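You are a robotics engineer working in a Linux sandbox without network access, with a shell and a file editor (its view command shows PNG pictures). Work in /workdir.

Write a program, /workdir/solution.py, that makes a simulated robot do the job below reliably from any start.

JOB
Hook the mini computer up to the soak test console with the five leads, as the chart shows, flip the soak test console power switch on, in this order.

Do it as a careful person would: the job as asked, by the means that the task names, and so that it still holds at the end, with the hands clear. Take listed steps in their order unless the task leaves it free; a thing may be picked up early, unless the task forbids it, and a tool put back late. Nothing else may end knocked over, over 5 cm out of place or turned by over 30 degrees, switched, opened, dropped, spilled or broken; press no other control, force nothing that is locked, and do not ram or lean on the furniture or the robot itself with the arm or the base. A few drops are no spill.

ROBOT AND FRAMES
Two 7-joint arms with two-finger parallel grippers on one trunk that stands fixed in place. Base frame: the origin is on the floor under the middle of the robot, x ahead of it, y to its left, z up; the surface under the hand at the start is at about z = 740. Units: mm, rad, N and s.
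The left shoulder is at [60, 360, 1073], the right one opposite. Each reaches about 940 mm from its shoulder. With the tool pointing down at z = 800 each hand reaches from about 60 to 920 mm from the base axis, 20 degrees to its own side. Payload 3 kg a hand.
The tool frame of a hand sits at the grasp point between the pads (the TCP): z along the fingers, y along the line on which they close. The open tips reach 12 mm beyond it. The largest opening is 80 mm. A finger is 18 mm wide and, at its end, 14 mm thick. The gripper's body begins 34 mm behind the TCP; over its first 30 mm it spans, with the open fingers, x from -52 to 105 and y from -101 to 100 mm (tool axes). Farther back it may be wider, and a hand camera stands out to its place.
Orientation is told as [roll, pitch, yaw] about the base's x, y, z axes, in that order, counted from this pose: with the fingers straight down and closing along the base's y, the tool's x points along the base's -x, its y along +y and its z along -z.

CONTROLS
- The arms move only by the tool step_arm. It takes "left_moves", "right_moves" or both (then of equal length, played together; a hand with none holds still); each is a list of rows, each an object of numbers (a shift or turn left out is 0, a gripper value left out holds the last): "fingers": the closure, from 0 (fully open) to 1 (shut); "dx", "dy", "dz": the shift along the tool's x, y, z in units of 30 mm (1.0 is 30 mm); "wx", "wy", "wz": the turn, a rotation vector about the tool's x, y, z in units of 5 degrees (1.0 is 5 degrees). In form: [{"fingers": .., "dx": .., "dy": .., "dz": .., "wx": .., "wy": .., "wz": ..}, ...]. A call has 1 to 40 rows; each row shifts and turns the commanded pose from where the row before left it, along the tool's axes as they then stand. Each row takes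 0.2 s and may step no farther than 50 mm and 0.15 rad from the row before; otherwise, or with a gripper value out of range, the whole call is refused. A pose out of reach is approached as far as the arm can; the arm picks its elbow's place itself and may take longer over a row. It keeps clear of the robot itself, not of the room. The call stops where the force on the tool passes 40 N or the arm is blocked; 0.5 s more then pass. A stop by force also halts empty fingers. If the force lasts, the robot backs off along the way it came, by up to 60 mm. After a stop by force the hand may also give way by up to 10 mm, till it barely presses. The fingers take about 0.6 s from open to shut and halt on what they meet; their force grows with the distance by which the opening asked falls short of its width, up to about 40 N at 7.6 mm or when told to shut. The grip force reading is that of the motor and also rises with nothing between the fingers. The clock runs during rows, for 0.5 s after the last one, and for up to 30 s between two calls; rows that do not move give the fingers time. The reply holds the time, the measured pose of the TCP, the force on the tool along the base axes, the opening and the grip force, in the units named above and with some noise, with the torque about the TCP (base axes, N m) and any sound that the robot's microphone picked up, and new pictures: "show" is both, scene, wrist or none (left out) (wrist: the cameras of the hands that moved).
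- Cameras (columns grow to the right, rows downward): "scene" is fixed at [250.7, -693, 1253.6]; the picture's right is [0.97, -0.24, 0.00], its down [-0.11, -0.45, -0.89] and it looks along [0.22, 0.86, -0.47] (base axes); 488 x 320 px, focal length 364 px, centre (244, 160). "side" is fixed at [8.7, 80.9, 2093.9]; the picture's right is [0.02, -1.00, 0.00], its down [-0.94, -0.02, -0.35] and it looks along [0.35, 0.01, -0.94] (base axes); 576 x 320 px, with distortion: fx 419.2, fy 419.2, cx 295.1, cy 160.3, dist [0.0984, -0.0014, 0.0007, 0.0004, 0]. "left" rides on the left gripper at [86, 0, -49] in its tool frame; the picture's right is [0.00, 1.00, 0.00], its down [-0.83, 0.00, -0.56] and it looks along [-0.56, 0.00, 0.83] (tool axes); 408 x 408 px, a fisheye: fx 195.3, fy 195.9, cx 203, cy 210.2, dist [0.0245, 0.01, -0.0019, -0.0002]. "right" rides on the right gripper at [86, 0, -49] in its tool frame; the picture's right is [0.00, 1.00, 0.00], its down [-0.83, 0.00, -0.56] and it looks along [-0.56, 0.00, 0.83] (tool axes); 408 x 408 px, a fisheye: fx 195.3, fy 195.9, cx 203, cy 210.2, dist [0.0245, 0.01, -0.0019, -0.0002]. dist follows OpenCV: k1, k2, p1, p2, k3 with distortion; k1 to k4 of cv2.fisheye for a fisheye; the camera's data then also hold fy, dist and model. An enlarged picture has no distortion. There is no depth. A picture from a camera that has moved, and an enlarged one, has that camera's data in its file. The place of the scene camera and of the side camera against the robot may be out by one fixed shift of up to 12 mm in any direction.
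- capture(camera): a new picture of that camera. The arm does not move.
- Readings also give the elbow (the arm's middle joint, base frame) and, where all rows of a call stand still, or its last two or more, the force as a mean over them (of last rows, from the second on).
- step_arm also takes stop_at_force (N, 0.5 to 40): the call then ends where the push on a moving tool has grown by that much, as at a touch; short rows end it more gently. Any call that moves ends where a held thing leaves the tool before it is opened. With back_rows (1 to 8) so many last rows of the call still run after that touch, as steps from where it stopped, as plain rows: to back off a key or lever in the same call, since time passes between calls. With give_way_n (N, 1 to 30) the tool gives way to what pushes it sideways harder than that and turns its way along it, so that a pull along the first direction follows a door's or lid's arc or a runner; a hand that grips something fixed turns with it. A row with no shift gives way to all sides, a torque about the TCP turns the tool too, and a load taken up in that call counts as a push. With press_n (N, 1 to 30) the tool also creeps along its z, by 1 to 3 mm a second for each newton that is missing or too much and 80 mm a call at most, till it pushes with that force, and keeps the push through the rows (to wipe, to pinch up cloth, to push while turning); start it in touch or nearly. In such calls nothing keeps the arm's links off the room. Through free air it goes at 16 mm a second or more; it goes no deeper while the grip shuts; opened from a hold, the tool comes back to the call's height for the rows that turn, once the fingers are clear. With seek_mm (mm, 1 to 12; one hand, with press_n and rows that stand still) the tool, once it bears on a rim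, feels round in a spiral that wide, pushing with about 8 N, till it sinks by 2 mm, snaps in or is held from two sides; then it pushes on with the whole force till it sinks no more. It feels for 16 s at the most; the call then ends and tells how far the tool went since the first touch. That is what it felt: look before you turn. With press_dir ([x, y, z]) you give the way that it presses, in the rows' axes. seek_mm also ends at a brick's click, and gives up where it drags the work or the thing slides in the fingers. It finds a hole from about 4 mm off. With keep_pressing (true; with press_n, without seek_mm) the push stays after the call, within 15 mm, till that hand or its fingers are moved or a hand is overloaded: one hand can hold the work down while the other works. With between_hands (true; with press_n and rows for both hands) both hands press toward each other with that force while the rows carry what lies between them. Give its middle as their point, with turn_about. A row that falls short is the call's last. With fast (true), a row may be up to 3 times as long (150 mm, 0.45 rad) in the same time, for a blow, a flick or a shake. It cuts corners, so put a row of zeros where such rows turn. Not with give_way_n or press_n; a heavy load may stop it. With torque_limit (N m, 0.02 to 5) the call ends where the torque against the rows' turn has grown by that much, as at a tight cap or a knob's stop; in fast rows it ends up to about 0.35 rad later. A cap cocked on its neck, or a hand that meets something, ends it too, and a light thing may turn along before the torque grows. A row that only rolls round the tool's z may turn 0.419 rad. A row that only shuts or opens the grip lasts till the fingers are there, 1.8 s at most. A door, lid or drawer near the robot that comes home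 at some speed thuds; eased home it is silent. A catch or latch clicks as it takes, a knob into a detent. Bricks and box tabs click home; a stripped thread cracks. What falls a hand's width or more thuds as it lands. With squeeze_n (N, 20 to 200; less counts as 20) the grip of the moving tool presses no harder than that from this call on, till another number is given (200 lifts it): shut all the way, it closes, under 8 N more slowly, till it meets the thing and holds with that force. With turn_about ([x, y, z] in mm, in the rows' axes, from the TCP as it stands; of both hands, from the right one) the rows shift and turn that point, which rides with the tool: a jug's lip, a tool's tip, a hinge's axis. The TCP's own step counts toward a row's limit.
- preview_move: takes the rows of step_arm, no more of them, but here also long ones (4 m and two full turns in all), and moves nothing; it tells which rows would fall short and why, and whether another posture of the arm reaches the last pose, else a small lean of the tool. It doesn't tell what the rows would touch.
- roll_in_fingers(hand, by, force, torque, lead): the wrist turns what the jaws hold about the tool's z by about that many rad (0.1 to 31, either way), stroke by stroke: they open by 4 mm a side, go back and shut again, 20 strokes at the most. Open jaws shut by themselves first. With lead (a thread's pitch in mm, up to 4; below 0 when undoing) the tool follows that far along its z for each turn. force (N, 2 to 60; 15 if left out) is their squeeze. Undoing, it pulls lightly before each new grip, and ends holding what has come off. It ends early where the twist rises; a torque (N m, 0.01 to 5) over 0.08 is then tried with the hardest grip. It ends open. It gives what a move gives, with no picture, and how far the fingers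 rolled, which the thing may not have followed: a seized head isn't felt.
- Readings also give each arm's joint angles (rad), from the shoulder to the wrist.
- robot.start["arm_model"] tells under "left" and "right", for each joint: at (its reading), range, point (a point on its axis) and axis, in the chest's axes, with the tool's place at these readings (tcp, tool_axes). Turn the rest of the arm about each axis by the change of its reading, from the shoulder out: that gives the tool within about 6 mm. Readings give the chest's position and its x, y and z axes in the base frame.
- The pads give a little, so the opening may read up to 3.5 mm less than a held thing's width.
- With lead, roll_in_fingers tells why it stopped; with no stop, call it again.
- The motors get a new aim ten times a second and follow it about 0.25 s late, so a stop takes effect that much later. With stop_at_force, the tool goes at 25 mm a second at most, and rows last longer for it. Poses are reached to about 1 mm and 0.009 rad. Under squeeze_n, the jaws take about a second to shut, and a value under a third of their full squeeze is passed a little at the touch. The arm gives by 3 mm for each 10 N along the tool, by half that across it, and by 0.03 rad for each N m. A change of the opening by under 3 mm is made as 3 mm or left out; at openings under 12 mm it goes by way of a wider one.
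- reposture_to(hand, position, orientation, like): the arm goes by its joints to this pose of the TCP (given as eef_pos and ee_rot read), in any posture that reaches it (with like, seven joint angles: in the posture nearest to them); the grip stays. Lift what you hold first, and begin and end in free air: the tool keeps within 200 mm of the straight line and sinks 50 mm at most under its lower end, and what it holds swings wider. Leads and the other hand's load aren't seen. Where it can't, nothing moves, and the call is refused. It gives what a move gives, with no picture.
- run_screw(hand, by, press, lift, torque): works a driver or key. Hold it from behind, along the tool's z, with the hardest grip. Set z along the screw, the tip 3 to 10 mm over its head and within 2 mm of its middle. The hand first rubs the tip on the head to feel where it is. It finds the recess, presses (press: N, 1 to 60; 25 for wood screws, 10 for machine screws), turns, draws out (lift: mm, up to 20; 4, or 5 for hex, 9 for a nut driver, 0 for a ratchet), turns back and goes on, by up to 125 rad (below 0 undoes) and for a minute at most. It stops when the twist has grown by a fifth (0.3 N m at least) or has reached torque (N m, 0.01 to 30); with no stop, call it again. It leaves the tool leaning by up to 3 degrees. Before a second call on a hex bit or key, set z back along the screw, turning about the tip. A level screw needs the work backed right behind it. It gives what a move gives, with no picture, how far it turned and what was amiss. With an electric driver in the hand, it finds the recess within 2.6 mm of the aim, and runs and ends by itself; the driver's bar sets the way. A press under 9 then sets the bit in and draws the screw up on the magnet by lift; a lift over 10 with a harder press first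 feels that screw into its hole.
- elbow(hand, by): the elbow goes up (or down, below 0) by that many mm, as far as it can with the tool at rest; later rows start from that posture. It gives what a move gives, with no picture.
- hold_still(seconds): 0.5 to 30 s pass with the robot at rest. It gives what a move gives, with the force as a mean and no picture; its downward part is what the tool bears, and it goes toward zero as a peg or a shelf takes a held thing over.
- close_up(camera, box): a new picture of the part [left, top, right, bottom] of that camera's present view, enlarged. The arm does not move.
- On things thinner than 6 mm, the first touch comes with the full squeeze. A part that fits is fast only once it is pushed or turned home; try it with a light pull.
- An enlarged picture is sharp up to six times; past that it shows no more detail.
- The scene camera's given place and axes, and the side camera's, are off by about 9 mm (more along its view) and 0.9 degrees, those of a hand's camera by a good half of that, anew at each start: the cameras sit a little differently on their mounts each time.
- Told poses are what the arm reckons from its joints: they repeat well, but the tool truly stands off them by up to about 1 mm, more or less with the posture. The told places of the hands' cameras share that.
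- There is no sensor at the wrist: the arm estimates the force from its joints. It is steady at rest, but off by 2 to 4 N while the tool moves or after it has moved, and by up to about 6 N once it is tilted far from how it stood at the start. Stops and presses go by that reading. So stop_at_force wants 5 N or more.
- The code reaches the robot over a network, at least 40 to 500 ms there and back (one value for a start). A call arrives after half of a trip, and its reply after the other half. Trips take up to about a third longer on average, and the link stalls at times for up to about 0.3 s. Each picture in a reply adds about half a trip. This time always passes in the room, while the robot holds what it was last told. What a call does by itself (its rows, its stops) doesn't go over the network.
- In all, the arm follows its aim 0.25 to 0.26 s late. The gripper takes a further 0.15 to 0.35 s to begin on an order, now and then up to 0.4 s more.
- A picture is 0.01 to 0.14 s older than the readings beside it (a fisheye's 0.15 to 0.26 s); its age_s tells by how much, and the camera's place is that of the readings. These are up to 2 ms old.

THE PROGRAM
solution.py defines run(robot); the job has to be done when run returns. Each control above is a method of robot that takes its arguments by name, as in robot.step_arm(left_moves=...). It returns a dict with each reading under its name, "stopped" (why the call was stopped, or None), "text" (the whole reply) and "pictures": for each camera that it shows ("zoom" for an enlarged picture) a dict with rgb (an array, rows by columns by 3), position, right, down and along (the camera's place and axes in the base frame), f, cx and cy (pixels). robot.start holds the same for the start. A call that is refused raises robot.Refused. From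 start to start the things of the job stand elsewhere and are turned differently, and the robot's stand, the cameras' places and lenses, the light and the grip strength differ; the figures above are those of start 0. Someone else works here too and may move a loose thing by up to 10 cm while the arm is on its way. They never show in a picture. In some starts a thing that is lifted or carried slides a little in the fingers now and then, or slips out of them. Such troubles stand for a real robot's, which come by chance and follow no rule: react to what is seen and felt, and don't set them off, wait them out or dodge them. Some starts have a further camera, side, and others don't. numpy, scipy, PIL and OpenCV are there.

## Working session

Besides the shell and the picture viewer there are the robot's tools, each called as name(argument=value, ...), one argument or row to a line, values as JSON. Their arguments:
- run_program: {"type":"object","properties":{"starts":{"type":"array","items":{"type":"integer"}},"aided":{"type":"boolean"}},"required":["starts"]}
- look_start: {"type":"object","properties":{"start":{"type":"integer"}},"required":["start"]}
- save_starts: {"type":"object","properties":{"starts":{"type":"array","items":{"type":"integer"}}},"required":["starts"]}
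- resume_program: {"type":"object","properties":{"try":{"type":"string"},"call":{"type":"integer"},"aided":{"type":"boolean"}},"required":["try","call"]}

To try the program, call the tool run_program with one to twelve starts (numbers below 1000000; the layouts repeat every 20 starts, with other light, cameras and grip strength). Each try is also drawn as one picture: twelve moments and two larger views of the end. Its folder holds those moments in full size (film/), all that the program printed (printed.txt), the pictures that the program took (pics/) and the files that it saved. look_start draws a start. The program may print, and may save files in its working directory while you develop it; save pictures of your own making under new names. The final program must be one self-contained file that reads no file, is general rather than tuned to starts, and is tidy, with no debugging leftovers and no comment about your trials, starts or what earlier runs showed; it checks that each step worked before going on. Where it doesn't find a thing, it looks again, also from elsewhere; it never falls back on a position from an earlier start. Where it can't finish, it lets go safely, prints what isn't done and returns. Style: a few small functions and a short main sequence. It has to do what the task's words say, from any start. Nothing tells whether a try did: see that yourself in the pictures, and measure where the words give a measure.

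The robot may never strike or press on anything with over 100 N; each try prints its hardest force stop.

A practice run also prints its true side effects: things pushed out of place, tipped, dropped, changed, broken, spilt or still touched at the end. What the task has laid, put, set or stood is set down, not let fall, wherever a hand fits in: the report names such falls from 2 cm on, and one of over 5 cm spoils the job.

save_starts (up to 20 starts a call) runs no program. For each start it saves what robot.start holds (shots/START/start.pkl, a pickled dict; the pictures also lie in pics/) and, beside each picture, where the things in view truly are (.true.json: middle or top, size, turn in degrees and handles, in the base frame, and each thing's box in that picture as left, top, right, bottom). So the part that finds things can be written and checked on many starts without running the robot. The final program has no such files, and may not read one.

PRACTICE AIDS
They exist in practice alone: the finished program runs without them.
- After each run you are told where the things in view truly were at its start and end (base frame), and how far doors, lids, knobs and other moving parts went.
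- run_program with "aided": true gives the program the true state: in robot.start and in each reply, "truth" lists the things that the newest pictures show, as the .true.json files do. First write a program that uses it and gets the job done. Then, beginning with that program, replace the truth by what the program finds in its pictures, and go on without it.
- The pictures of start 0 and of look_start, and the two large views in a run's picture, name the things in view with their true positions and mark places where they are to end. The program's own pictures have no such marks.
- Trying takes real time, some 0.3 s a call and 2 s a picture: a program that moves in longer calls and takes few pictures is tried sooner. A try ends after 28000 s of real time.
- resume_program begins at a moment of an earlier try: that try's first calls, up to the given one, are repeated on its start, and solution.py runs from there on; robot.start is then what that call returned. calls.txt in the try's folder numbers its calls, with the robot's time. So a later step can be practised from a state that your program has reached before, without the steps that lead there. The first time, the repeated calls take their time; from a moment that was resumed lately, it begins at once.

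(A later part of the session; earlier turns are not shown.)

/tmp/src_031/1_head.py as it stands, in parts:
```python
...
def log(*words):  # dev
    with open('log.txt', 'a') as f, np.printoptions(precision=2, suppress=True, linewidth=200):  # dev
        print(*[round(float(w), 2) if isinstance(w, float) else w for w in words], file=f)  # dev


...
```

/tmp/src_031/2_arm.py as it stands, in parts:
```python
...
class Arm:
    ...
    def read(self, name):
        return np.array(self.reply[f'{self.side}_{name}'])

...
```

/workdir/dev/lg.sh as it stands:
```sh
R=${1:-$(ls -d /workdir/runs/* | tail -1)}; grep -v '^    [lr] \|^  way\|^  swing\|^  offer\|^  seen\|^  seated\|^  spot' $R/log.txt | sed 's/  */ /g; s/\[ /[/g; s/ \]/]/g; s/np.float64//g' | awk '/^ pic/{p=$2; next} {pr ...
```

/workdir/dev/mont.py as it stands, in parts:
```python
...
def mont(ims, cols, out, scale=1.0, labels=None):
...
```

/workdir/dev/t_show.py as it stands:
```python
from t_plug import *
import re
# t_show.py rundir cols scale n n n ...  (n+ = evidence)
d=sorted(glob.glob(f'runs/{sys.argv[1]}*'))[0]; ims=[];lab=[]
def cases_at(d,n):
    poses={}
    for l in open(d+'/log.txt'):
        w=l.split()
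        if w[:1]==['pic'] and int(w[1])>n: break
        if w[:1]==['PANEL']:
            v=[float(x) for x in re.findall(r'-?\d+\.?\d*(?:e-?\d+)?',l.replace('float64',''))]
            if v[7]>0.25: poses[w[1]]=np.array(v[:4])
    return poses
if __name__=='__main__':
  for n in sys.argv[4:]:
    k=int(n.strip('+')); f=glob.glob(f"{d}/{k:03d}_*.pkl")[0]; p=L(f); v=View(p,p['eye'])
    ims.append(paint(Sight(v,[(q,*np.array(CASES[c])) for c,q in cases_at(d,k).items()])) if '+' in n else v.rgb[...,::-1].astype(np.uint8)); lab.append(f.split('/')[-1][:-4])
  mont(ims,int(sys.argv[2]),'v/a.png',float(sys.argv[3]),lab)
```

run_program(
  starts=[24,27,35],
  aided=true,
)

```text
start 24: the program ran to its end; ended at 441 s after 202 calls; force stops 1, the hardest at 40 N; side effects: none; picture: runs/032_start24/film.png
truly, at the start (base frame, mm): red power lead middle [570.0, 122.0, 742.0]; red power plug middle [566.0, 357.0, 746.0], turned 2.0 degrees; red power plug middle [579.0, -114.0, 746.0], turned -173.0 degrees; black video lead middle [606.0, 219.0, 742.0]; black video plug middle [596.0, 453.0, 745.0], turned -1.0 degrees; black video plug middle [615.0, -16.0, 745.0], turned -179.0 degrees; blue usb lead middle [432.0, 105.0, 742.0]; blue usb plug middle [413.0, 342.0, 745.0], turned 4.0 degrees; blue usb plug middle [450.0, -131.0, 745.0], turned -176.0 degrees; yellow network lead middle [548.0, 184.0, 742.0]; yellow network plug middle [551.0, 423.0, 746.0], turned 0.0 degrees; yellow network plug middle [549.0, -55.0, 746.0], turned 180.0 degrees; green sound lead middle [462.0, 223.0, 742.0]; green sound plug middle [464.0, 462.0, 745.0], turned 0.0 degrees; green sound plug middle [461.0, -15.0, 745.0], turned 180.0 degrees;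 soak test console power switch middle [662.0, -68.0, 839.0], turned to -0.0 degrees (shut 0.0, open 26.0)
truly, at the end (base frame, mm): red power lead middle [570.0, 122.0, 742.0]; red power plug middle [566.0, 357.0, 746.0], turned 2.0 degrees; red power plug middle [579.0, -114.0, 746.0], turned -173.0 degrees; black video lead middle [606.0, 219.0, 742.0]; black video plug middle [596.0, 453.0, 745.0], turned -1.0 degrees; black video plug middle [615.0, -16.0, 745.0], turned -179.0 degrees; blue usb lead middle [432.0, 105.0, 742.0]; blue usb plug middle [413.0, 342.0, 745.0], turned 4.0 degrees; blue usb plug middle [450.0, -131.0, 745.0], turned -176.0 degrees; yellow network lead middle [548.0, 184.0, 742.0]; yellow network plug middle [551.0, 423.0, 746.0], turned 0.0 degrees; yellow network plug middle [549.0, -55.0, 746.0], turned 180.0 degrees; green sound lead middle [462.0, 223.0, 742.0]; green sound plug middle [464.0, 462.0, 745.0], turned 0.0 degrees; green sound plug middle [461.0, -15.0, 745.0], turned 180.0 degrees; soak test console power switch middle [683.0, -72.0, 839.0], turned to -0.0 degrees (shut 0.0, open 26.0)
truly, parts that move: soak test console power switch turns from 0 (shut) to 26 (open) degrees: -0 at the start, -0 to -0 on the way, -0 at the end

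start 27: the program ran to its end; ended at 474 s after 209 calls; force stops 0; side effects: none; picture: runs/032_start27/film.png
truly, at the start (base frame, mm): red power lead middle [381.0, 174.0, 743.0]; red power plug middle [395.0, 409.0, 746.0], turned -8.0 degrees; red power plug middle [368.0, -62.0, 746.0], turned 178.0 degrees; black video lead middle [430.0, 169.0, 743.0]; black video plug middle [440.0, 404.0, 745.0], turned -3.0 degrees; black video plug middle [416.0, -66.0, 745.0], turned 177.0 degrees; blue usb lead middle [270.0, 135.0, 742.0]; blue usb plug middle [282.0, 372.0, 745.0], turned -3.0 degrees; blue usb plug middle [258.0, -103.0, 745.0], turned 177.0 degrees; yellow network lead middle [450.0, 74.0, 743.0]; yellow network plug middle [464.0, 304.0, 746.0], turned -14.0 degrees; yellow network plug middle [483.0, -158.0, 747.0], turned -172.0 degrees; green sound lead middle [394.0, 267.0, 743.0]; green sound plug middle [424.0, 501.0, 745.0], turned -3.0 degrees; green sound plug middle [387.0, 34.0, 746.0], turned -168.0 degrees; soak test console power switch middle [504.0, -59.0, 839.0], turned to -0.0 degrees (shut 0.0, open 26.0)
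truly, at the end (base frame, mm): red power lead middle [381.0, 174.0, 743.0]; red power plug middle [395.0, 409.0, 746.0], turned -8.0 degrees; red power plug middle [368.0, -62.0, 746.0], turned 178.0 degrees; black video lead middle [430.0, 169.0, 743.0]; black video plug middle [440.0, 404.0, 745.0], turned -3.0 degrees; black video plug middle [416.0, -66.0, 745.0], turned 177.0 degrees; blue usb lead middle [270.0, 135.0, 742.0]; blue usb plug middle [282.0, 372.0, 745.0], turned -3.0 degrees; blue usb plug middle [258.0, -103.0, 745.0], turned 177.0 degrees; yellow network lead middle [450.0, 73.0, 743.0]; yellow network plug middle [464.0, 304.0, 746.0], turned -14.0 degrees; yellow network plug middle [484.0, -160.0, 746.0], turned -172.0 degrees; green sound lead middle [394.0, 267.0, 743.0]; green sound plug middle [424.0, 501.0, 745.0], turned -3.0 degrees; green sound plug middle [387.0, 34.0, 746.0], turned -168.0 degrees; soak test console power switch middle [533.0, -63.0, 839.0], turned to -0.0 degrees (shut 0.0, open 26.0)
truly, parts that move: soak test console power switch turns from 0 (shut) to 26 (open) degrees: -0 at the start, -0 to -0 on the way, -0 at the end

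start 35: the program ran to its end; ended at 371 s after 196 calls; force stops 2, the hardest at 40 N; side effects: none; picture: runs/032_start35/film.png
truly, at the start (base frame, mm): red power lead middle [461.0, 124.0, 743.0]; red power plug middle [449.0, 359.0, 746.0], turned -5.0 degrees; red power plug middle [460.0, -110.0, 746.0], turned 171.0 degrees; black video lead middle [510.0, 143.0, 742.0]; black video plug middle [497.0, 379.0, 745.0], turned 2.0 degrees; black video plug middle [527.0, -93.0, 745.0], turned -175.0 degrees; blue usb lead middle [373.0, 125.0, 742.0]; blue usb plug middle [391.0, 362.0, 745.0], turned -4.0 degrees; blue usb plug middle [355.0, -112.0, 745.0], turned 176.0 degrees; yellow network lead middle [472.0, 60.0, 745.0]; yellow network plug middle [492.0, 291.0, 749.0], turned 4.0 degrees; yellow network plug middle [419.0, -167.0, 746.0], turned 167.0 degrees; green sound lead middle [513.0, 235.0, 743.0]; green sound plug middle [458.0, 466.0, 745.0], turned 11.0 degrees; green sound plug middle [562.0, 4.0, 745.0], turned -171.0 degrees; soak test console power switch middle [632.0, -125.0, 839.0], turned to -0.0 degrees (shut 0.0, open 26.0)
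truly, at the end (base frame, mm): red power lead middle [461.0, 124.0, 743.0]; red power plug middle [449.0, 359.0, 746.0], turned -5.0 degrees; red power plug middle [460.0, -110.0, 746.0], turned 171.0 degrees; black video lead middle [510.0, 143.0, 742.0]; black video plug middle [497.0, 379.0, 745.0], turned 2.0 degrees; black video plug middle [527.0, -93.0, 745.0], turned -175.0 degrees; blue usb lead middle [373.0, 125.0, 742.0]; blue usb plug middle [391.0, 362.0, 745.0], turned -4.0 degrees; blue usb plug middle [355.0, -112.0, 745.0], turned 176.0 degrees; yellow network lead middle [472.0, 60.0, 745.0]; yellow network plug middle [492.0, 291.0, 749.0], turned 4.0 degrees; yellow network plug middle [419.0, -167.0, 746.0], turned 167.0 degrees; green sound lead middle [513.0, 235.0, 743.0]; green sound plug middle [458.0, 466.0, 745.0], turned 11.0 degrees; green sound plug middle [562.0, 4.0, 745.0], turned -171.0 degrees; soak test console power switch middle [633.0, -125.0, 839.0], turned to -0.0 degrees (shut 0.0, open 26.0)
truly, parts that move: soak test console power switch turns from 0 (shut) to 26 (open) degrees: -0 at the start, -0 to -0 on the way, -0 at the end
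```

```bash
cd /workdir
for s in 24 27 35; do echo "== $s"; grep "NUDGE\|PANEL\|TROUBLE" runs/032_start$s/log.txt | sed 's/  */ /g; s/\[ /[/g' | awk '/^PANEL/{printf "\n%s x=%s h=%s ", $2,$3,$6; next} {printf "%s(%d,%d,w%s %s) ", $2,$5,$6,$7,$8}'; echo; done
```

```text
== 24

computer x=[641.91 h=-0.05] 
console x=[637.29 h=-0.05] C(13,0,w0.0 ) C(21,-1,w0.0 ) 
computer x=[645.67 h=-0.02] C(15,1,w0.0 ) C(20,-2,w0.0 ) 
computer x=[649.53 h=-0.01] C(15,0,w0.0 ) C(12,0,w0.0 ) 
console x=[639.22 h=-0.05] C(14,0,w0.0 ) C(12,0,w0.0 ) 
console x=[638.87 h=-0.05] C(16,0,w0.0 ) C(17,0,w0.0 ) C(18,0,w0.0 ) C(17,0,w0.0 ) C(16,0,w0.0 ) C(18,0,w0.0 ) C(18,0,w0.0 40) C(19,0,w0.0 ) B(33,-4,w23.9 ) B(32,0,w24.1 ) B(30,0,w24.1 ) B(29,0,w23.9 ) B(28,0,w23.9 ) B(27,0,w24.1 ) B(25,0,w23.9 ) B(24,0,w23.9 ) D(32,0,w24.1 ) D(31,0,w24.1 ) D(29,0,w24.1 ) D(28,0,w24.1 ) D(27,0,w24.1 ) D(25,0,w24.1 ) D(24,0,w23.9 ) D(22,0,w24.1 ) A(34,0,w0.0 ) A(33,0,w0.0 ) A(31,0,w0.0 ) A(30,0,w0.0 ) A(28,0,w0.0 ) A(27,0,w0.0 ) A(26,0,w0.0 ) A(24,0,w0.0 ) 
== 27

computer x=[473.18 h=-0.01] 
console x=[471.6 h=-0.02] C(18,0,w0.0 ) C(20,0,w0.0 ) 
computer x=[476.84 h=-0. C(18,0,w0.0 ) C(17,0,w0.0 ) 
computer x=[479.97 h=-0.01] C(16,0,w0.0 ) C(16,0,w0.0 ) 
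console x=[471.61 h=-0.01] C(14,0,w0.0 ) C(16,0,w0.0 ) 
console x=[471.67 h=-0.01] C(25,-3,w0.0 ) C(26,0,w0.0 ) C(26,0,w0.0 ) C(26,0,w0.0 ) C(24,0,w0.0 ) C(23,0,w0.0 ) C(23,0,w0.0 ) C(27,0,w0.0 ) B(37,0,w24.0 ) B(37,0,w24.0 ) B(36,0,w24.0 ) B(35,0,w24.0 ) B(37,0,w24.1 ) B(37,0,w24.0 ) B(39,0,w24.0 ) B(41,0,w24.0 ) D(48,-1,w24.0 ) D(48,0,w24.0 ) D(48,-1,w24.0 ) D(48,-1,w24.0 ) D(48,0,w24.0 ) D(48,-1,w24.0 ) D(48,0,w24.0 ) D(48,0,w24.0 ) A(48,0,w0.0 ) A(48,0,w0.0 ) A(48,-1,w0.0 ) A(48,-1,w0.0 ) A(48,0,w0.0 ) A(48,-1,w0.0 ) A(48,0,w0.0 ) A(48,0,w0.0 ) 
== 35

computer x=[571.06 h=0.02] 
console x=[598.34 h=-0. C(13,0,w0.0 ) C(13,0,w0.0 ) 
computer x=[572.77 h=0.02] C(28,4,w0.0 ) C(22,-2,w1.5 40) 
computer x=[592.96 h=-0.01] C(13,0,w0.0 ) C(12,0,w0.0 ) 
console x=[599.57 h=-0.01] C(14,0,w0.0 ) C(12,0,w0.0 ) 
console x=[599.73 h=-0. C(12,0,w0.0 ) C(12,0,w0.0 ) C(12,0,w0.0 ) C(12,0,w0.0 ) C(12,0,w0.0 ) C(12,0,w0.0 ) C(12,0,w0.0 ) C(12,0,w0.0 ) B(14,-4,w24.1 ) B(14,-3,w24.1 ) B(14,0,w24.1 ) B(13,-3,w24.1 ) B(13,-3,w24.1 ) B(13,-1,w24.1 ) B(13,-2,w24.1 ) B(13,-1,w24.1 ) D(12,-3,w24.1 ) D(12,-2,w24.1 ) D(12,-2,w24.1 ) D(12,-2,w24.1 ) D(12,-2,w24.1 ) D(12,-2,w24.1 ) D(11,-1,w24.1 ) D(11,-1,w24.1 ) A(14,-3,w0.0 ) A(14,-3,w0.0 ) A(13,-3,w0.0 ) A(14,-2,w0.0 ) A(13,0,w10.0 40) A(13,-3,w0.0 ) A(13,-2,w0.0 ) A(13,-2,w0.0 ) 
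```

```bash
cd /workdir; python - <<'EOF'
import sys; sys.path.insert(0,'dev'); sys.argv=['','031']
from t_show import *
ims=[];lab=[]
for r,ns in (('031_start25',(62,63,66)),('031_start39',None),('031_start30',None)):
    fs=sorted(glob.glob(f'runs/{r}/*.pkl'))
    if ns is None:
        lines=open(f'runs/{r}/log.txt').read().split('\n'); pics=[]
        for l in lines:
            w=l.split()
            if w[:1]==['pic']: k=int(w[1])
            if w[:1]==['TROUBLE']: pics.append(k); 
        print(r,pics); ns=(pics[0]-1,pics[0],pics[1]) if '39' in r else (pics[0]-1,pics[0],pics[3]-1)
    for k in ns:
        p=L(fs[k-1]); ims.append(p['rgb'][...,::-1].astype(np.uint8)); lab.append(r[-2:]+' '+fs[k-1].split('/')[-1][:-4])
mont(ims,3,'v/a.png',0.95,lab)
EOF
for s in 25 39; do grep -B7 -m2 "^TROUBLE the hand came" runs/031_start$s/log.txt | grep "step\|hover" | sed 's/  */ /g; s/ q \[[^]]*\]//; s/(.* hand).*//' | cut -c1-110; done; grep -h TROUBLE runs/031_start30/log.txt | uniq -c
```

```text
031_start39 [57, 60, 63, 66, 69, 72, 75, 78, 81, 84, 87, 90, 93, 96, 99]
031_start30 [63, 66, 69, 94, 99, 104, 118]
 pic 28 hover_yellow
 hover yellow [ 3.85 -0.1 0. ] -0.02 1.0 truly [-0.96 0.72 0.5 0.02]
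 l step 294.1 [466.4 224.8 818.1] [ 0. -0. 1.64] F [0.9 0.2 1. ] w 21.6 
 l step 296.7 [466.5 228.7 770.8] [ 0. -0. 1.62] F [-0.9 1.3 0.2] w 21.6 
 l step 298.9 [466. 228.6 759.1] [-0. -0. 1.62] F [-1.2 0.7 2.5] w 21.6 stopped in row 6 
 pic 63 hover_black
 hover black [-1.07 -0.06 0. ] 0.12 0.96 truly [ 0.7 -0.07 -0.5 0.02]
 r step 657.0 [460.2 -57.9 818. ] [-0. 0. -1.61] F [ 1.3 3.1 -1.9] w 34.9 
 r step 659.7 [457.7 -56. 770.8] [ 0. 0.01 -1.5 ] F [ 2.3 1.9 -1.7] w 34.9 
 r step 661.8 [458.1 -54.8 760.5] [ 0. 0.01 -1.5 ] F [1.7 2.5 1. ] w 35.0 stopped in row 6 
 pic 60 hover_black
 hover black [-0.03 3.73 0. ] 0.03 0.84 truly [-0.38 -1.35 2.5 -0.03]
 r step 588.2 [398.6 -26.5 820.6] [-0. 0.3 -1.77] F [ 1.5 -0.9 1.1] w 28.3 
 r step 590.8 [401.8 -27.2 772.7] [-0. 0.3 -1.74] F [ 1.1 -1.3 2. ] w 28.3 
 r step 592.6 [402.5 -26.7 763.9] [ 0. 0.3 -1.74] F [ 1. -1.8 4.1] w 28.3 stopped in row 6 
 pic 63 hover_black
 hover black [1.25 2.02 0. ] 0.03 0.85 truly [-1.9 -2.41 2.5 -0.03]
 l step 612.7 [401.2 -27. 820.4] [ 0. 0.3 -1.76] F [ 1.4 1.7 -0.3] w 27.8 
 l step 615.3 [401.9 -28.3 772.7] [-0. 0.3 -1.73] F [1.4 0.4 1.2] w 27.8 
 l step 617.1 [403.2 -28.6 763.8] [ 0. 0.3 -1.74] F [0.9 0.7 2.3] w 27.8 stopped in row 6 
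      6 TROUBLE the hand came down on something
      1 TROUBLE the fingers did not shut on the yellow plug alone
```

View /workdir/v/a.png

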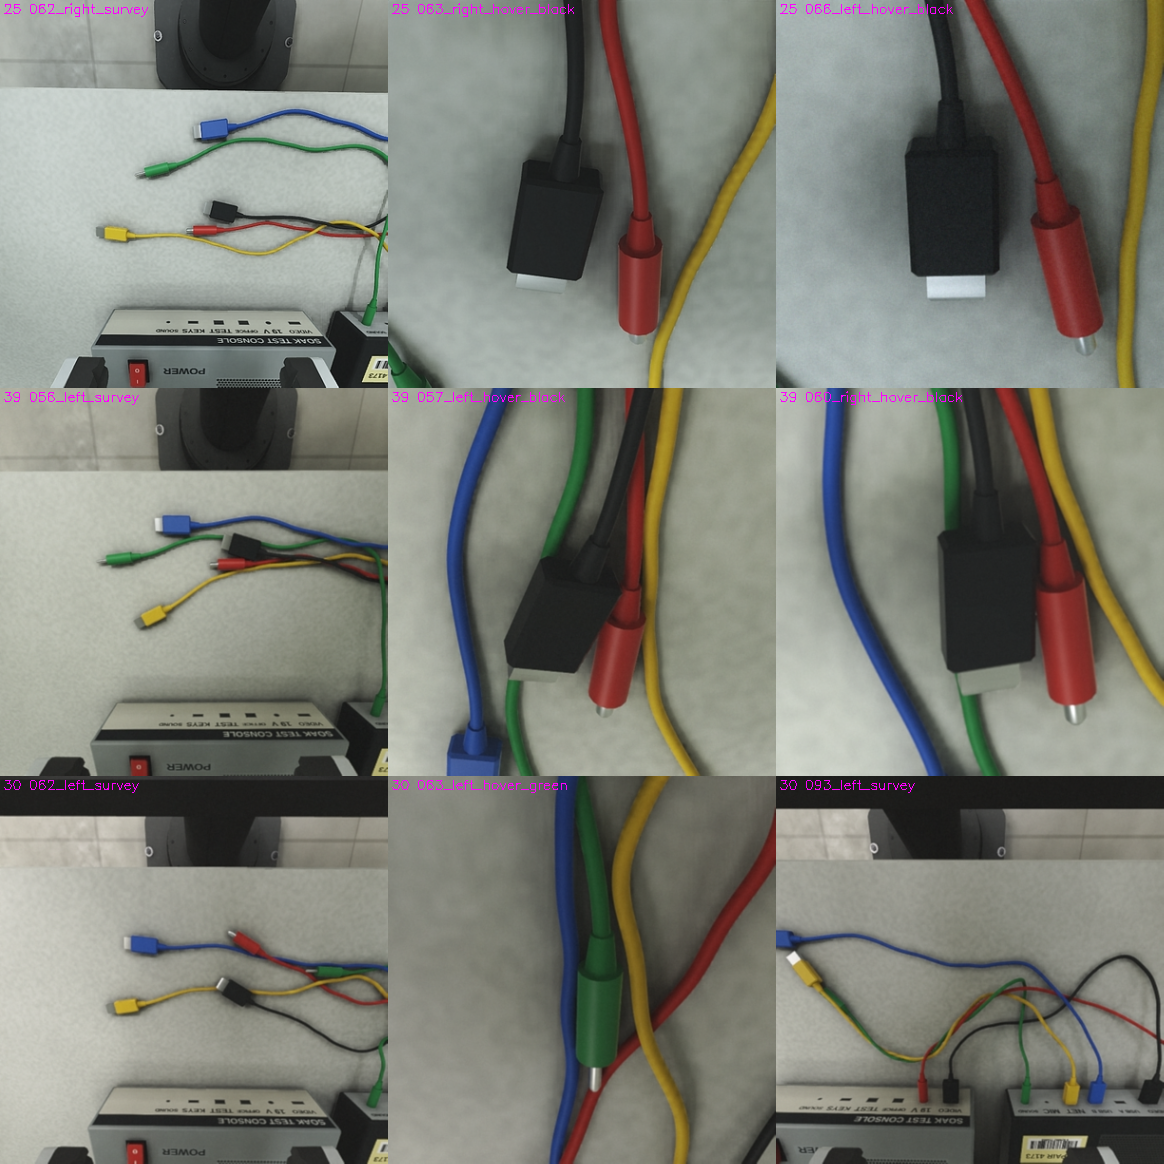

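```bash
cd /workdir; ls; wc -l src/*; cat src/1_head.py src/2_arm.py
```

```text
dev
pics
runs
shots
solution.py
src
start0
v
  164 src/1_head.py
  225 src/2_arm.py
  172 src/3_see.py
   93 src/4_leads.py
  168 src/5_bench.py
  159 src/6_plan.py
  268 src/7_steps.py
   22 src/9_main.py
 1271 total
"""Hook the mini computer up to the soak test console with five leads and switch the console on.

One hand works at a time. It looks the leads over, does one step and looks again: it rakes out a plug that
lies too close to a case, moves one that is in the way, or plugs in the next one.

Lengths are in mm, in the base frame. A pose of a thing is (x, y, z, heading); that of a plug is the middle of
its body's front. A stance of a hand is (x, y, z, heading, tilt): the hand's camera looks along the heading,
and a positive tilt leans the hand back toward that camera.
"""
import pickle  # dev
from collections import Counter, namedtuple
from contextlib import suppress
from itertools import product

import cv2
import numpy as np
from scipy.spatial.transform import Rotation

TABLE = 740.0
SOCKET_HEIGHT = TABLE + 42
CAMERA = np.array([86.0, 0, -49])  # in the tool frame

Plug = namedtuple('Plug', 'width height body tip round')
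Socket = namedtuple('Socket', 'along width height round')
Grip = namedtuple('Grip', 'back height tilt skew')  # behind the body's front; of the fingertips over its underside

FIRM = Grip(20.5, 1.5, 0.21, 0)  # the tilt keeps the back of the hand off the case while the plug goes in
LIGHT = Grip(17, 4.0, 0, 0)      # the fingertips pass over other cables

PLUGS = {
    'black': Plug(21, 11, 32, 9, False),
    'yellow': Plug(15, 13, 28, 13, False),
    'red': Plug(12, 12, 31, 9, True),
    'green': Plug(11, 11, 28, 14, True),
    'blue': Plug(17, 10, 30, 9, False),
}
# Red, green and blue of the leads, as shares of the table's.
HUES = {'yellow': (1.09, 0.93, 0.31), 'red': (0.87, 0.32, 0.31), 'green': (0.15, 0.6, 0.25), 'blue': (0.17, 0.28, 0.7)}
# The chart: each lead's socket on the computer and on the console.
CHART = {
    'red': {'computer': '19 V', 'console': '19 V'},
    'black': {'computer': 'VIDEO', 'console': 'VIDEO'},
    'blue': {'computer': 'USB B', 'console': 'KEYS'},
    'yellow': {'computer': 'NET', 'console': 'TEST'},
    'green': {'computer': 'SOUND', 'console': 'SOUND'},
}
# The way that the loose plugs point on each side, and the order in which no cable hangs before a free socket.
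SIDE = {'computer': 1, 'console': -1}
ORDER = {'computer': ('green', 'yellow', 'blue', 'black', 'red'), 'console': ('black', 'red', 'yellow', 'blue', 'green')}
GROUND = {'computer': (-196, 170), 'console': (-380, 0)}  # where they may be laid, to the left of the first socket
# Sockets by their distance to the right of the first one.
SOCKETS = {
    'computer': {
        '19 V': Socket(0, 6.9, 6.9, True), 'VIDEO': Socket(34, 15.5, 6, False),
        'USB A': Socket(70, 13.7, 6, False), 'USB B': Socket(104, 13.7, 6, False),
        'NET': Socket(137, 13.4, 9.5, False), 'MIC': Socket(167, 4.9, 4.9, True),
        'SOUND': Socket(196, 4.9, 4.9, True)},
    'console': {
        'VIDEO': Socket(0, 15.5, 6, False), '19 V': Socket(36, 6.9, 6.9, True),
        'OFFICE': Socket(70, 13.4, 9.5, False), 'TEST': Socket(104, 13.4, 9.5, False),
        'KEYS': Socket(139, 13.7, 6, False), 'SOUND': Socket(173, 4.9, 4.9, True)},
}
# Lowest and highest corner of each case, from its first socket: inward, to the left, up.
CASES = {'computer': ([0, -220, -42], [160, 24, 32]), 'console': ([0, -265, -42], [150, 28, 51])}
SWITCH = np.array([33.0, -207, 63])  # top of the rocker, from the console's first socket


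class Trouble(Exception):
    """A step did not work."""


class NoWay(Trouble):
    """A step cannot be done that way; nothing has been touched."""


def log(*words):  # dev
    with open('log.txt', 'a') as f, np.printoptions(precision=2, suppress=True, linewidth=200):  # dev
        print(*[round(float(w), 2) if isinstance(w, float) else w for w in words], file=f)  # dev


# ---------------------------------------------------------------- geometry

def place(pose, points):
    """Base coordinates of points given in the frame of a pose, or of each of many poses."""
    pose = np.asarray(pose, float)[..., None, :]
    x, y, z = np.atleast_2d(points).T
    cos, sin = np.cos(pose[..., 3]), np.sin(pose[..., 3])
    out = pose[..., :3] + np.stack([cos * x - sin * y, sin * x + cos * y, z + 0 * cos], -1)
    return out if np.ndim(points) > 1 else out[..., 0, :]


def local(pose, points):
    """Coordinates of points in the frame of a pose."""
    return (np.asarray(points) - pose[:3]) @ Rotation.from_euler('z', pose[3]).as_matrix()


def shifted(pose, ahead=0.0, left=0.0, up=0.0):
    """A pose or stance moved along its own level axes."""
    return np.r_[place(pose, [ahead, left, up]), pose[3:]]


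def tool_axes(stance):
    return Rotation.from_euler('yz', [-stance[4], stance[3]]).as_matrix() * [-1, 1, -1]


def route(stances, step=80.0, turn=0.5):
    """The stances after the first, with more between them so that no step is long."""
    out = []
    for a, b in zip(stances, stances[1:]):
        count = max(np.linalg.norm((b - a)[:3]) / step, np.linalg.norm((b - a)[3:]) / turn, 1)
        out += list(np.linspace(a, b, int(np.ceil(count)) + 1)[1:])
    return out


def lattice(*axes):
    return np.stack(np.meshgrid(*axes, indexing='ij'), -1).reshape(-1, len(axes))


def brick(low, high):
    """Points some 10 mm apart on the edges of a cuboid."""
    points = lattice(*[np.linspace(a, b, int((b - a) / 10) + 2) for a, b in zip(low, high)])
    return points[((points == low) | (points == high)).sum(1) > 1]


HAND_BODY = np.vstack([brick([-21, -101, -60], [21, 101, -34]), brick([-31, -103, -100], [31, 103, -60]),
                       brick([-52, -18, -85], [-28, 18, -47]), brick([31, -6, -100], [72, 6, -72]),
                       brick([72, -16, -85], [102, 16, -43])])


def hand_points(stance, opening):
    """Points on the edges of a hand and its fingers."""
    finger = brick([-9, opening / 2, -34], [9, opening / 2 + 14, 12])
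    return stance[:3] + np.vstack([HAND_BODY, finger, finger * [1, -1, 1]]) @ tool_axes(stance).T


def holding(colour, pose, grip):
    """Stance of a hand that holds a plug."""
    rise = grip.height - PLUGS[colour].height / 2 + 12 * np.cos(grip.tilt) + 9 * abs(np.sin(grip.tilt))
    return np.r_[place(pose, [-grip.back, 0, rise]), pose[3] + grip.skew, grip.tilt]


def gape(colour, grip):
    """The opening with which the fingers come down round a plug."""
    return (PLUGS[colour].width + 18 * abs(np.sin(grip.skew))) / np.cos(grip.skew) + 7


def poking(point, heading, tilt):
    """Stance of a hand whose shut fingers have their lowest edge at a point."""
    stance = np.r_[point, heading, tilt]
    stance[:3] -= tool_axes(stance) @ [9 * np.sign(tilt), 0, 12]
    return stance


def clearance(points, obstacles):
    """Least distance of points (along the last axis but one) from cuboids (pose, low, high)."""
    least = np.inf
    for pose, low, high in obstacles:
        inside = local(pose, points)
        beyond = np.maximum(low - inside, inside - high)
        distance = np.linalg.norm(np.maximum(beyond, 0), axis=-1) + np.minimum(beyond.max(-1), 0)
        least = np.minimum(least, distance.min(-1))
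    return least


# ---------------------------------------------------------------- moving an arm

class Arm:
    """One arm with its gripper and camera."""

    def __init__(self, robot, side):
        self.robot, self.side, self.reply = robot, side, robot.start
        self.sign = 1 if side == 'left' else -1
        self.model = {k: np.array(v) for k, v in robot.start['arm_model'][side].items()}
        self.chest = np.array(robot.start['chest position'])
        self.lens = robot.start['pictures'][side]
        self.eye = np.zeros(6)  # how the camera truly sits off its told place: shift and turn, in its own axes
        self.stance = self.measured()
        self.sounds, self.settled = [], False
        self.held = None  # the width that the fingers have shut on
        self.other = None
        self.parking = np.array([370, 660 * self.sign, 1105, 0.77 * self.sign, 0])

    def read(self, name):
        return np.array(self.reply[f'{self.side}_{name}'])

    def call(self, control, **arguments):
        try:
            self.reply = control(**arguments)
        except self.robot.Refused as refusal:
            raise Trouble(f'the {self.side} arm refused a move: {refusal}') from refusal
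        self.settled = False
        self.sounds += [line for line in self.reply['text'].splitlines() if line.startswith('heard')]
        log('   ', self.side[0], ('repo' if 'like' in arguments else 'hold' if 'seconds' in arguments else 'step'), self.reply['time'], self.read('eef_pos'), self.read('ee_rot'), 'F', self.read('contact_force'), 'w', self.read('grip_width'), 'q', self.read('joint angles'), (self.reply['stopped'] or '')[:110], [l for l in self.reply['text'].splitlines() if l.startswith('heard')] or '')  # dev
        return self.reply['stopped']

    def forward(self, joints):
        """For each row of joint angles: the tool's place and axes, and the joints' points and axes."""
        turn, shift, points, axes = np.tile(np.eye(3), (len(joints), 1, 1)), self.chest, [], []
        for axis, point, angle in zip(self.model['axis'], self.model['point'], (joints - self.model['at']).T):
            points.append(turn @ point + shift)
            axes.append(turn @ axis)
            turn = turn @ Rotation.from_rotvec(angle[:, None] * axis).as_matrix()
            shift = points[-1] - turn @ point
        tool = turn @ self.model['tool_axes'].T
        return turn @ self.model['tcp'] + shift, tool, np.stack(points, 1), np.stack(axes, 1)

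    def solve(self, joints, stance, rounds=12):
        """Postures near the given ones that reach a stance, and their slack (rad; below 0: not reached)."""
        low, high = self.model['range'].T
        for left in range(rounds, 0, -1):
            tcp, tool, points, axes = self.forward(joints)
            twist = Rotation.from_matrix(tool_axes(stance) @ tool.transpose(0, 2, 1)).as_rotvec()
            error = np.c_[(stance[:3] - tcp) / 300, twist]
            columns = np.concatenate([np.cross(axes, tcp[:, None] - points) / 300, axes], 2)
            jacobian = columns.transpose(0, 2, 1)
            away = 0.5 * (left > 4) * (np.exp(4 * (low - joints)) - np.exp(4 * (joints - high)))
            rest = error[..., None] - jacobian @ away[..., None]
            change = away + (columns @ np.linalg.solve(jacobian @ columns + 1e-3 * np.eye(6), rest))[..., 0]
            joints = np.clip(joints + change / np.maximum(1, 2.5 * abs(change).max(1, keepdims=True)), low, high)
        return joints, np.where(abs(error).max(1) < 3e-3, self.slack(joints), -1)

    def slack(self, joints):
        """How far postures keep from the joints' limits, the elbow from the table and the arm from itself."""
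        tcp, tool, points, axes = self.forward(joints)
        low, high = self.model['range'].T
        shoulder = points[:, :1] + np.linspace(-60, 60, 3)[:, None] * axes[:, 1:2]
        forearm = points[:, 5:6] - 85 * axes[:, 5:6] + self.sign * np.linspace(0, 120, 4)[:, None] * axes[:, 4:5]
        fold = np.linalg.norm(shoulder[:, :, None] - forearm[:, None], axis=-1).min((1, 2))
        flange = np.linalg.norm((tcp - 150 * tool[:, :, 2] - points[:, 0])[:, :2], axis=1)
        across = np.linalg.norm((self.bones(tcp, tool, points) - points[:, :1] * [1, -1, 1])[..., :2], axis=2).min(1)
        return np.min([*(joints - low).T, *(high - joints).T, (points[:, 3, 2] - TABLE - 250) / 300,
                       (fold - 130) / 150, (flange - 185) / 100, (across - 200) / 200], axis=0)

    def follow(self, joints, stances):
        """The postures along some stances from each given one, and the least slack on the way."""
        path, least = [joints], np.inf
        for stance in stances:
            joints, slack = self.solve(joints, stance)
            least = np.minimum(least, np.where(abs(joints - path[-1]).max(1) < 1.0, slack, -1))
            path.append(joints)
        return np.stack(path[1:], 1), least

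    def reposture(self, position, axes, joints):
        stopped = self.call(self.robot.reposture_to, hand=self.side, position=position.tolist(), like=joints.tolist(),
                            orientation=Rotation.from_matrix(axes * [-1, 1, -1]).as_euler('xyz').tolist())
        self.stance = self.measured()
        if stopped:
            raise Trouble(f'the {self.side} arm was stopped: {stopped}')

    def measured(self):
        _, pitch, heading = self.read('ee_rot')
        return np.r_[self.read('eef_pos'), heading, -pitch]

    def travel(self, *stances):
        """Go through stances on straight lines, keeping the joints off their limits."""
        for stance in route([self.stance, *stances]):
            path, slack = self.follow(self.read('joint angles')[None], [stance])
            if slack[0] < -0.1:
                raise Trouble(f'the {self.side} arm cannot go this way from its posture')
            self.reposture(stance[:3], tool_axes(stance), path[0, 0])
            self.stance = stance

    def postures(self, stance, *later):
        """Postures for a stance that also serve for later ones: roomy and near ones first, with their slack."""
        now = self.read('joint angles')
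        seeds = np.random.default_rng(0).uniform(*self.model['range'].T, (90, 7))
        seeds[:20] = now + 0.2 * (seeds[:20] - now)
        joints, slack = self.solve(seeds, stance, 40)
        if later:
            slack = np.minimum(slack, self.follow(joints, route([stance, *later]))[1])
        order = np.argsort(0.03 * np.linalg.norm(joints - now, axis=1) - np.minimum(slack, 0.3))
        order = order[slack[order] > 0.02]
        return joints[order], slack[order]

    @staticmethod
    def bones(tcp, tool, points):
        """For each posture, points along the arm from the shoulder to the hand."""
        knots = [points[:, 1], points[:, 3], points[:, 5], tcp - 220 * tool[:, :, 2], tcp - 60 * tool[:, :, 2]]
        return np.concatenate([np.linspace(a, b, 4, axis=1) for a, b in zip(knots, knots[1:])], 1)

    def room(self, joints, obstacles):
        """For each posture, how far the hand and the wrist keep from the obstacles and from the other arm."""
        tcp, tool, points, _ = self.forward(joints)
        hand = tcp[:, None] + np.vstack([HAND_BODY[::2], [[0, 54, 12], [0, -54, 12]]]) @ tool.transpose(0, 2, 1)
        other = self.bones(*self.other.forward(self.other.read('joint angles')[None])[:3])[0]
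        apart = np.linalg.norm(self.bones(tcp, tool, points)[:, :, None] - other, axis=-1).min((1, 2))
        return np.min([clearance(hand, obstacles), clearance(points[:, 3:], obstacles) - 100, apart - 170], axis=0)

    def ways(self, obstacles, goals, chance):
        """Clear ways by the joints to one of the goal postures, the direct ones first: the postures to pass."""
        now = self.read('joint angles')
        for attempt in range(200 * bool(len(goals))):
            goal, detour = goals[attempt % len(goals)], attempt >= len(goals)
            via = (now + goal) / 2 + detour * chance.normal(0, 0.2 + attempt / 400, 7)
            count = int(max(abs(via - now).max(), abs(goal - via).max()) / 0.7) + 1
            path = np.vstack([np.linspace(now, via, 6 * count, endpoint=False), np.linspace(via, goal, 6 * count + 1)])
            room, slack = self.room(path, obstacles), self.slack(path)
            ramp = np.arange(len(path)) - 3.0
            needed = np.minimum(np.minimum(room[0] + ramp, room[-1] + ramp[::-1]), 25)
            if (room > needed).all() and slack.min() > min(slack[0] - 0.01, 0):
                log('  way', 'attempt', attempt, 'dist', np.linalg.norm(goal - now), 'slack', slack[-1], 'room', room.min())  # dev
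                return path[6::6] if count > 1 or detour else path[-1:]
        raise Trouble(f'the {self.side} arm finds no clear way')

    def swing(self, obstacles, stance, goals):
        """Go to a stance by the joints, into one of the goal postures."""
        goals, chance = goals[:8], np.random.default_rng(0)
        log('  swing', self.side, stance, len(goals))  # dev
        for left in (3, 2, 1, 0):
            way = self.ways(obstacles, goals, chance)
            try:
                for tcp, tool, joints in zip(*self.forward(way[:-1])[:2], way) if len(way) > 1 else ():
                    self.reposture(tcp, tool, joints)
                self.reposture(stance[:3], tool_axes(stance), way[-1])
                self.stance = stance.copy()
                return
            except Trouble as t:
                log('  REFUSED', t)  # dev
                if not left:
                    raise
                goals = np.roll(goals, -2, axis=0)

    def park(self, obstacles):
        """Go out of the way, with the elbow up."""
        if np.linalg.norm(self.stance - self.parking) > 5:
            upright = np.array([[self.parking[3], -0.36, 0, 2.36, 0, 1.14, 0]])
            self.swing(obstacles, self.parking, self.solve(upright, self.parking)[0])

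    def slide(self, stance, step=20.0, rest=0, **options):
        """A short straight move in rows of the given length; tells why it stopped, if it did."""
        steps = [self.stance] + route([self.stance, stance], step, 0.1)
        rows = []
        for a, b in zip(steps, steps[1:]):
            shift = (b - a)[:3] @ tool_axes(a) / 30
            turn = Rotation.from_matrix(tool_axes(a).T @ tool_axes(b)).as_rotvec(degrees=True) / 5
            rows.append(dict(zip(('dx', 'dy', 'dz', 'wx', 'wy', 'wz'), np.r_[shift, turn].tolist())))
        stopped = self.call(self.robot.step_arm, **{f'{self.side}_moves': rows + [{}] * rest}, **options)
        way = stance - self.stance
        done = (self.read('eef_pos') - self.stance[:3]) @ way[:3] / max(way[:3] @ way[:3], 1e-6) if stopped else 1
        self.stance = self.stance + done * way
        return stopped

    def seek(self):
        """Feel round for a hole that lies level ahead, and press into it."""
        ahead = [np.cos(self.stance[3]), np.sin(self.stance[3]), 0] @ tool_axes(self.stance)
        self.call(self.robot.step_arm, **{f'{self.side}_moves': [{}] * 3}, press_n=25, seek_mm=5, press_dir=ahead.tolist())
        log('  SEEK', local(self.stance[:4], self.read('eef_pos')), self.reply['text'][-200:].replace('\n', ' '))  # dev
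        self.stance = self.measured()

    def heard(self, sound):
        return any(sound in line for line in self.sounds)

    def open_wide(self):
        if self.read('grip_width') < 70:
            self.grip(80)

    def grip(self, opening):
        """Set the opening, and tell the width that the fingers came to."""
        self.call(self.robot.step_arm, **{f'{self.side}_moves': [{'fingers': float(1 - opening / 80)}]})
        self.held = None if opening else self.read('grip_width')
        return float(self.read('grip_width'))

    def look(self, points=None, tag='pic'):
        """A picture from the hand's camera: whole, or enlarged to the part that shows the points."""
        if not self.settled:
            self.call(self.robot.hold_still, seconds=0.5)
        self.settled = True
        if points is None:
            reply = self.robot.capture(camera=self.side)
            return keep(View(reply['pictures'][self.side], self.eye), self, reply, tag)  # dev
            return View(reply['pictures'][self.side], self.eye)
        turn = tool_axes(self.stance) @ Rotation.from_euler('y', -0.594).as_matrix()
        whole = dict(self.lens, position=self.stance[:3] + tool_axes(self.stance) @ CAMERA,
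                     right=turn[:, 1], down=-turn[:, 0], along=turn[:, 2])
        pixels = View(whole, self.eye).pixels(points)
        last = len(self.lens['rgb'])
        half = np.clip(np.ptp(pixels, axis=0).max() / 2, last / 12, last / 3.6)
        middle = np.clip((pixels.min(0) + pixels.max(0)) / 2, half, last - half)
        reply = self.robot.close_up(camera=self.side, box=[int(v) for v in np.r_[middle - half, middle + half]])
        return keep(View(reply['pictures']['zoom'], self.eye), self, reply, tag)  # dev
        return View(reply['pictures']['zoom'], self.eye)


def keep(view, arm, reply, tag, count=[0]):  # dev
    count[0] += 1  # dev
    view.truth = reply.get('truth')  # dev
    pickle.dump(dict(view.picture, eye=arm.eye, stance=arm.stance, truth=view.truth, width=arm.read('grip_width'), pos=arm.read('eef_pos'), rot=arm.read('ee_rot')), open(f'{count[0]:03d}_{arm.side}_{tag}.pkl', 'wb'))  # dev
    log('  pic', count[0], tag)  # dev
    return view  # dev
```

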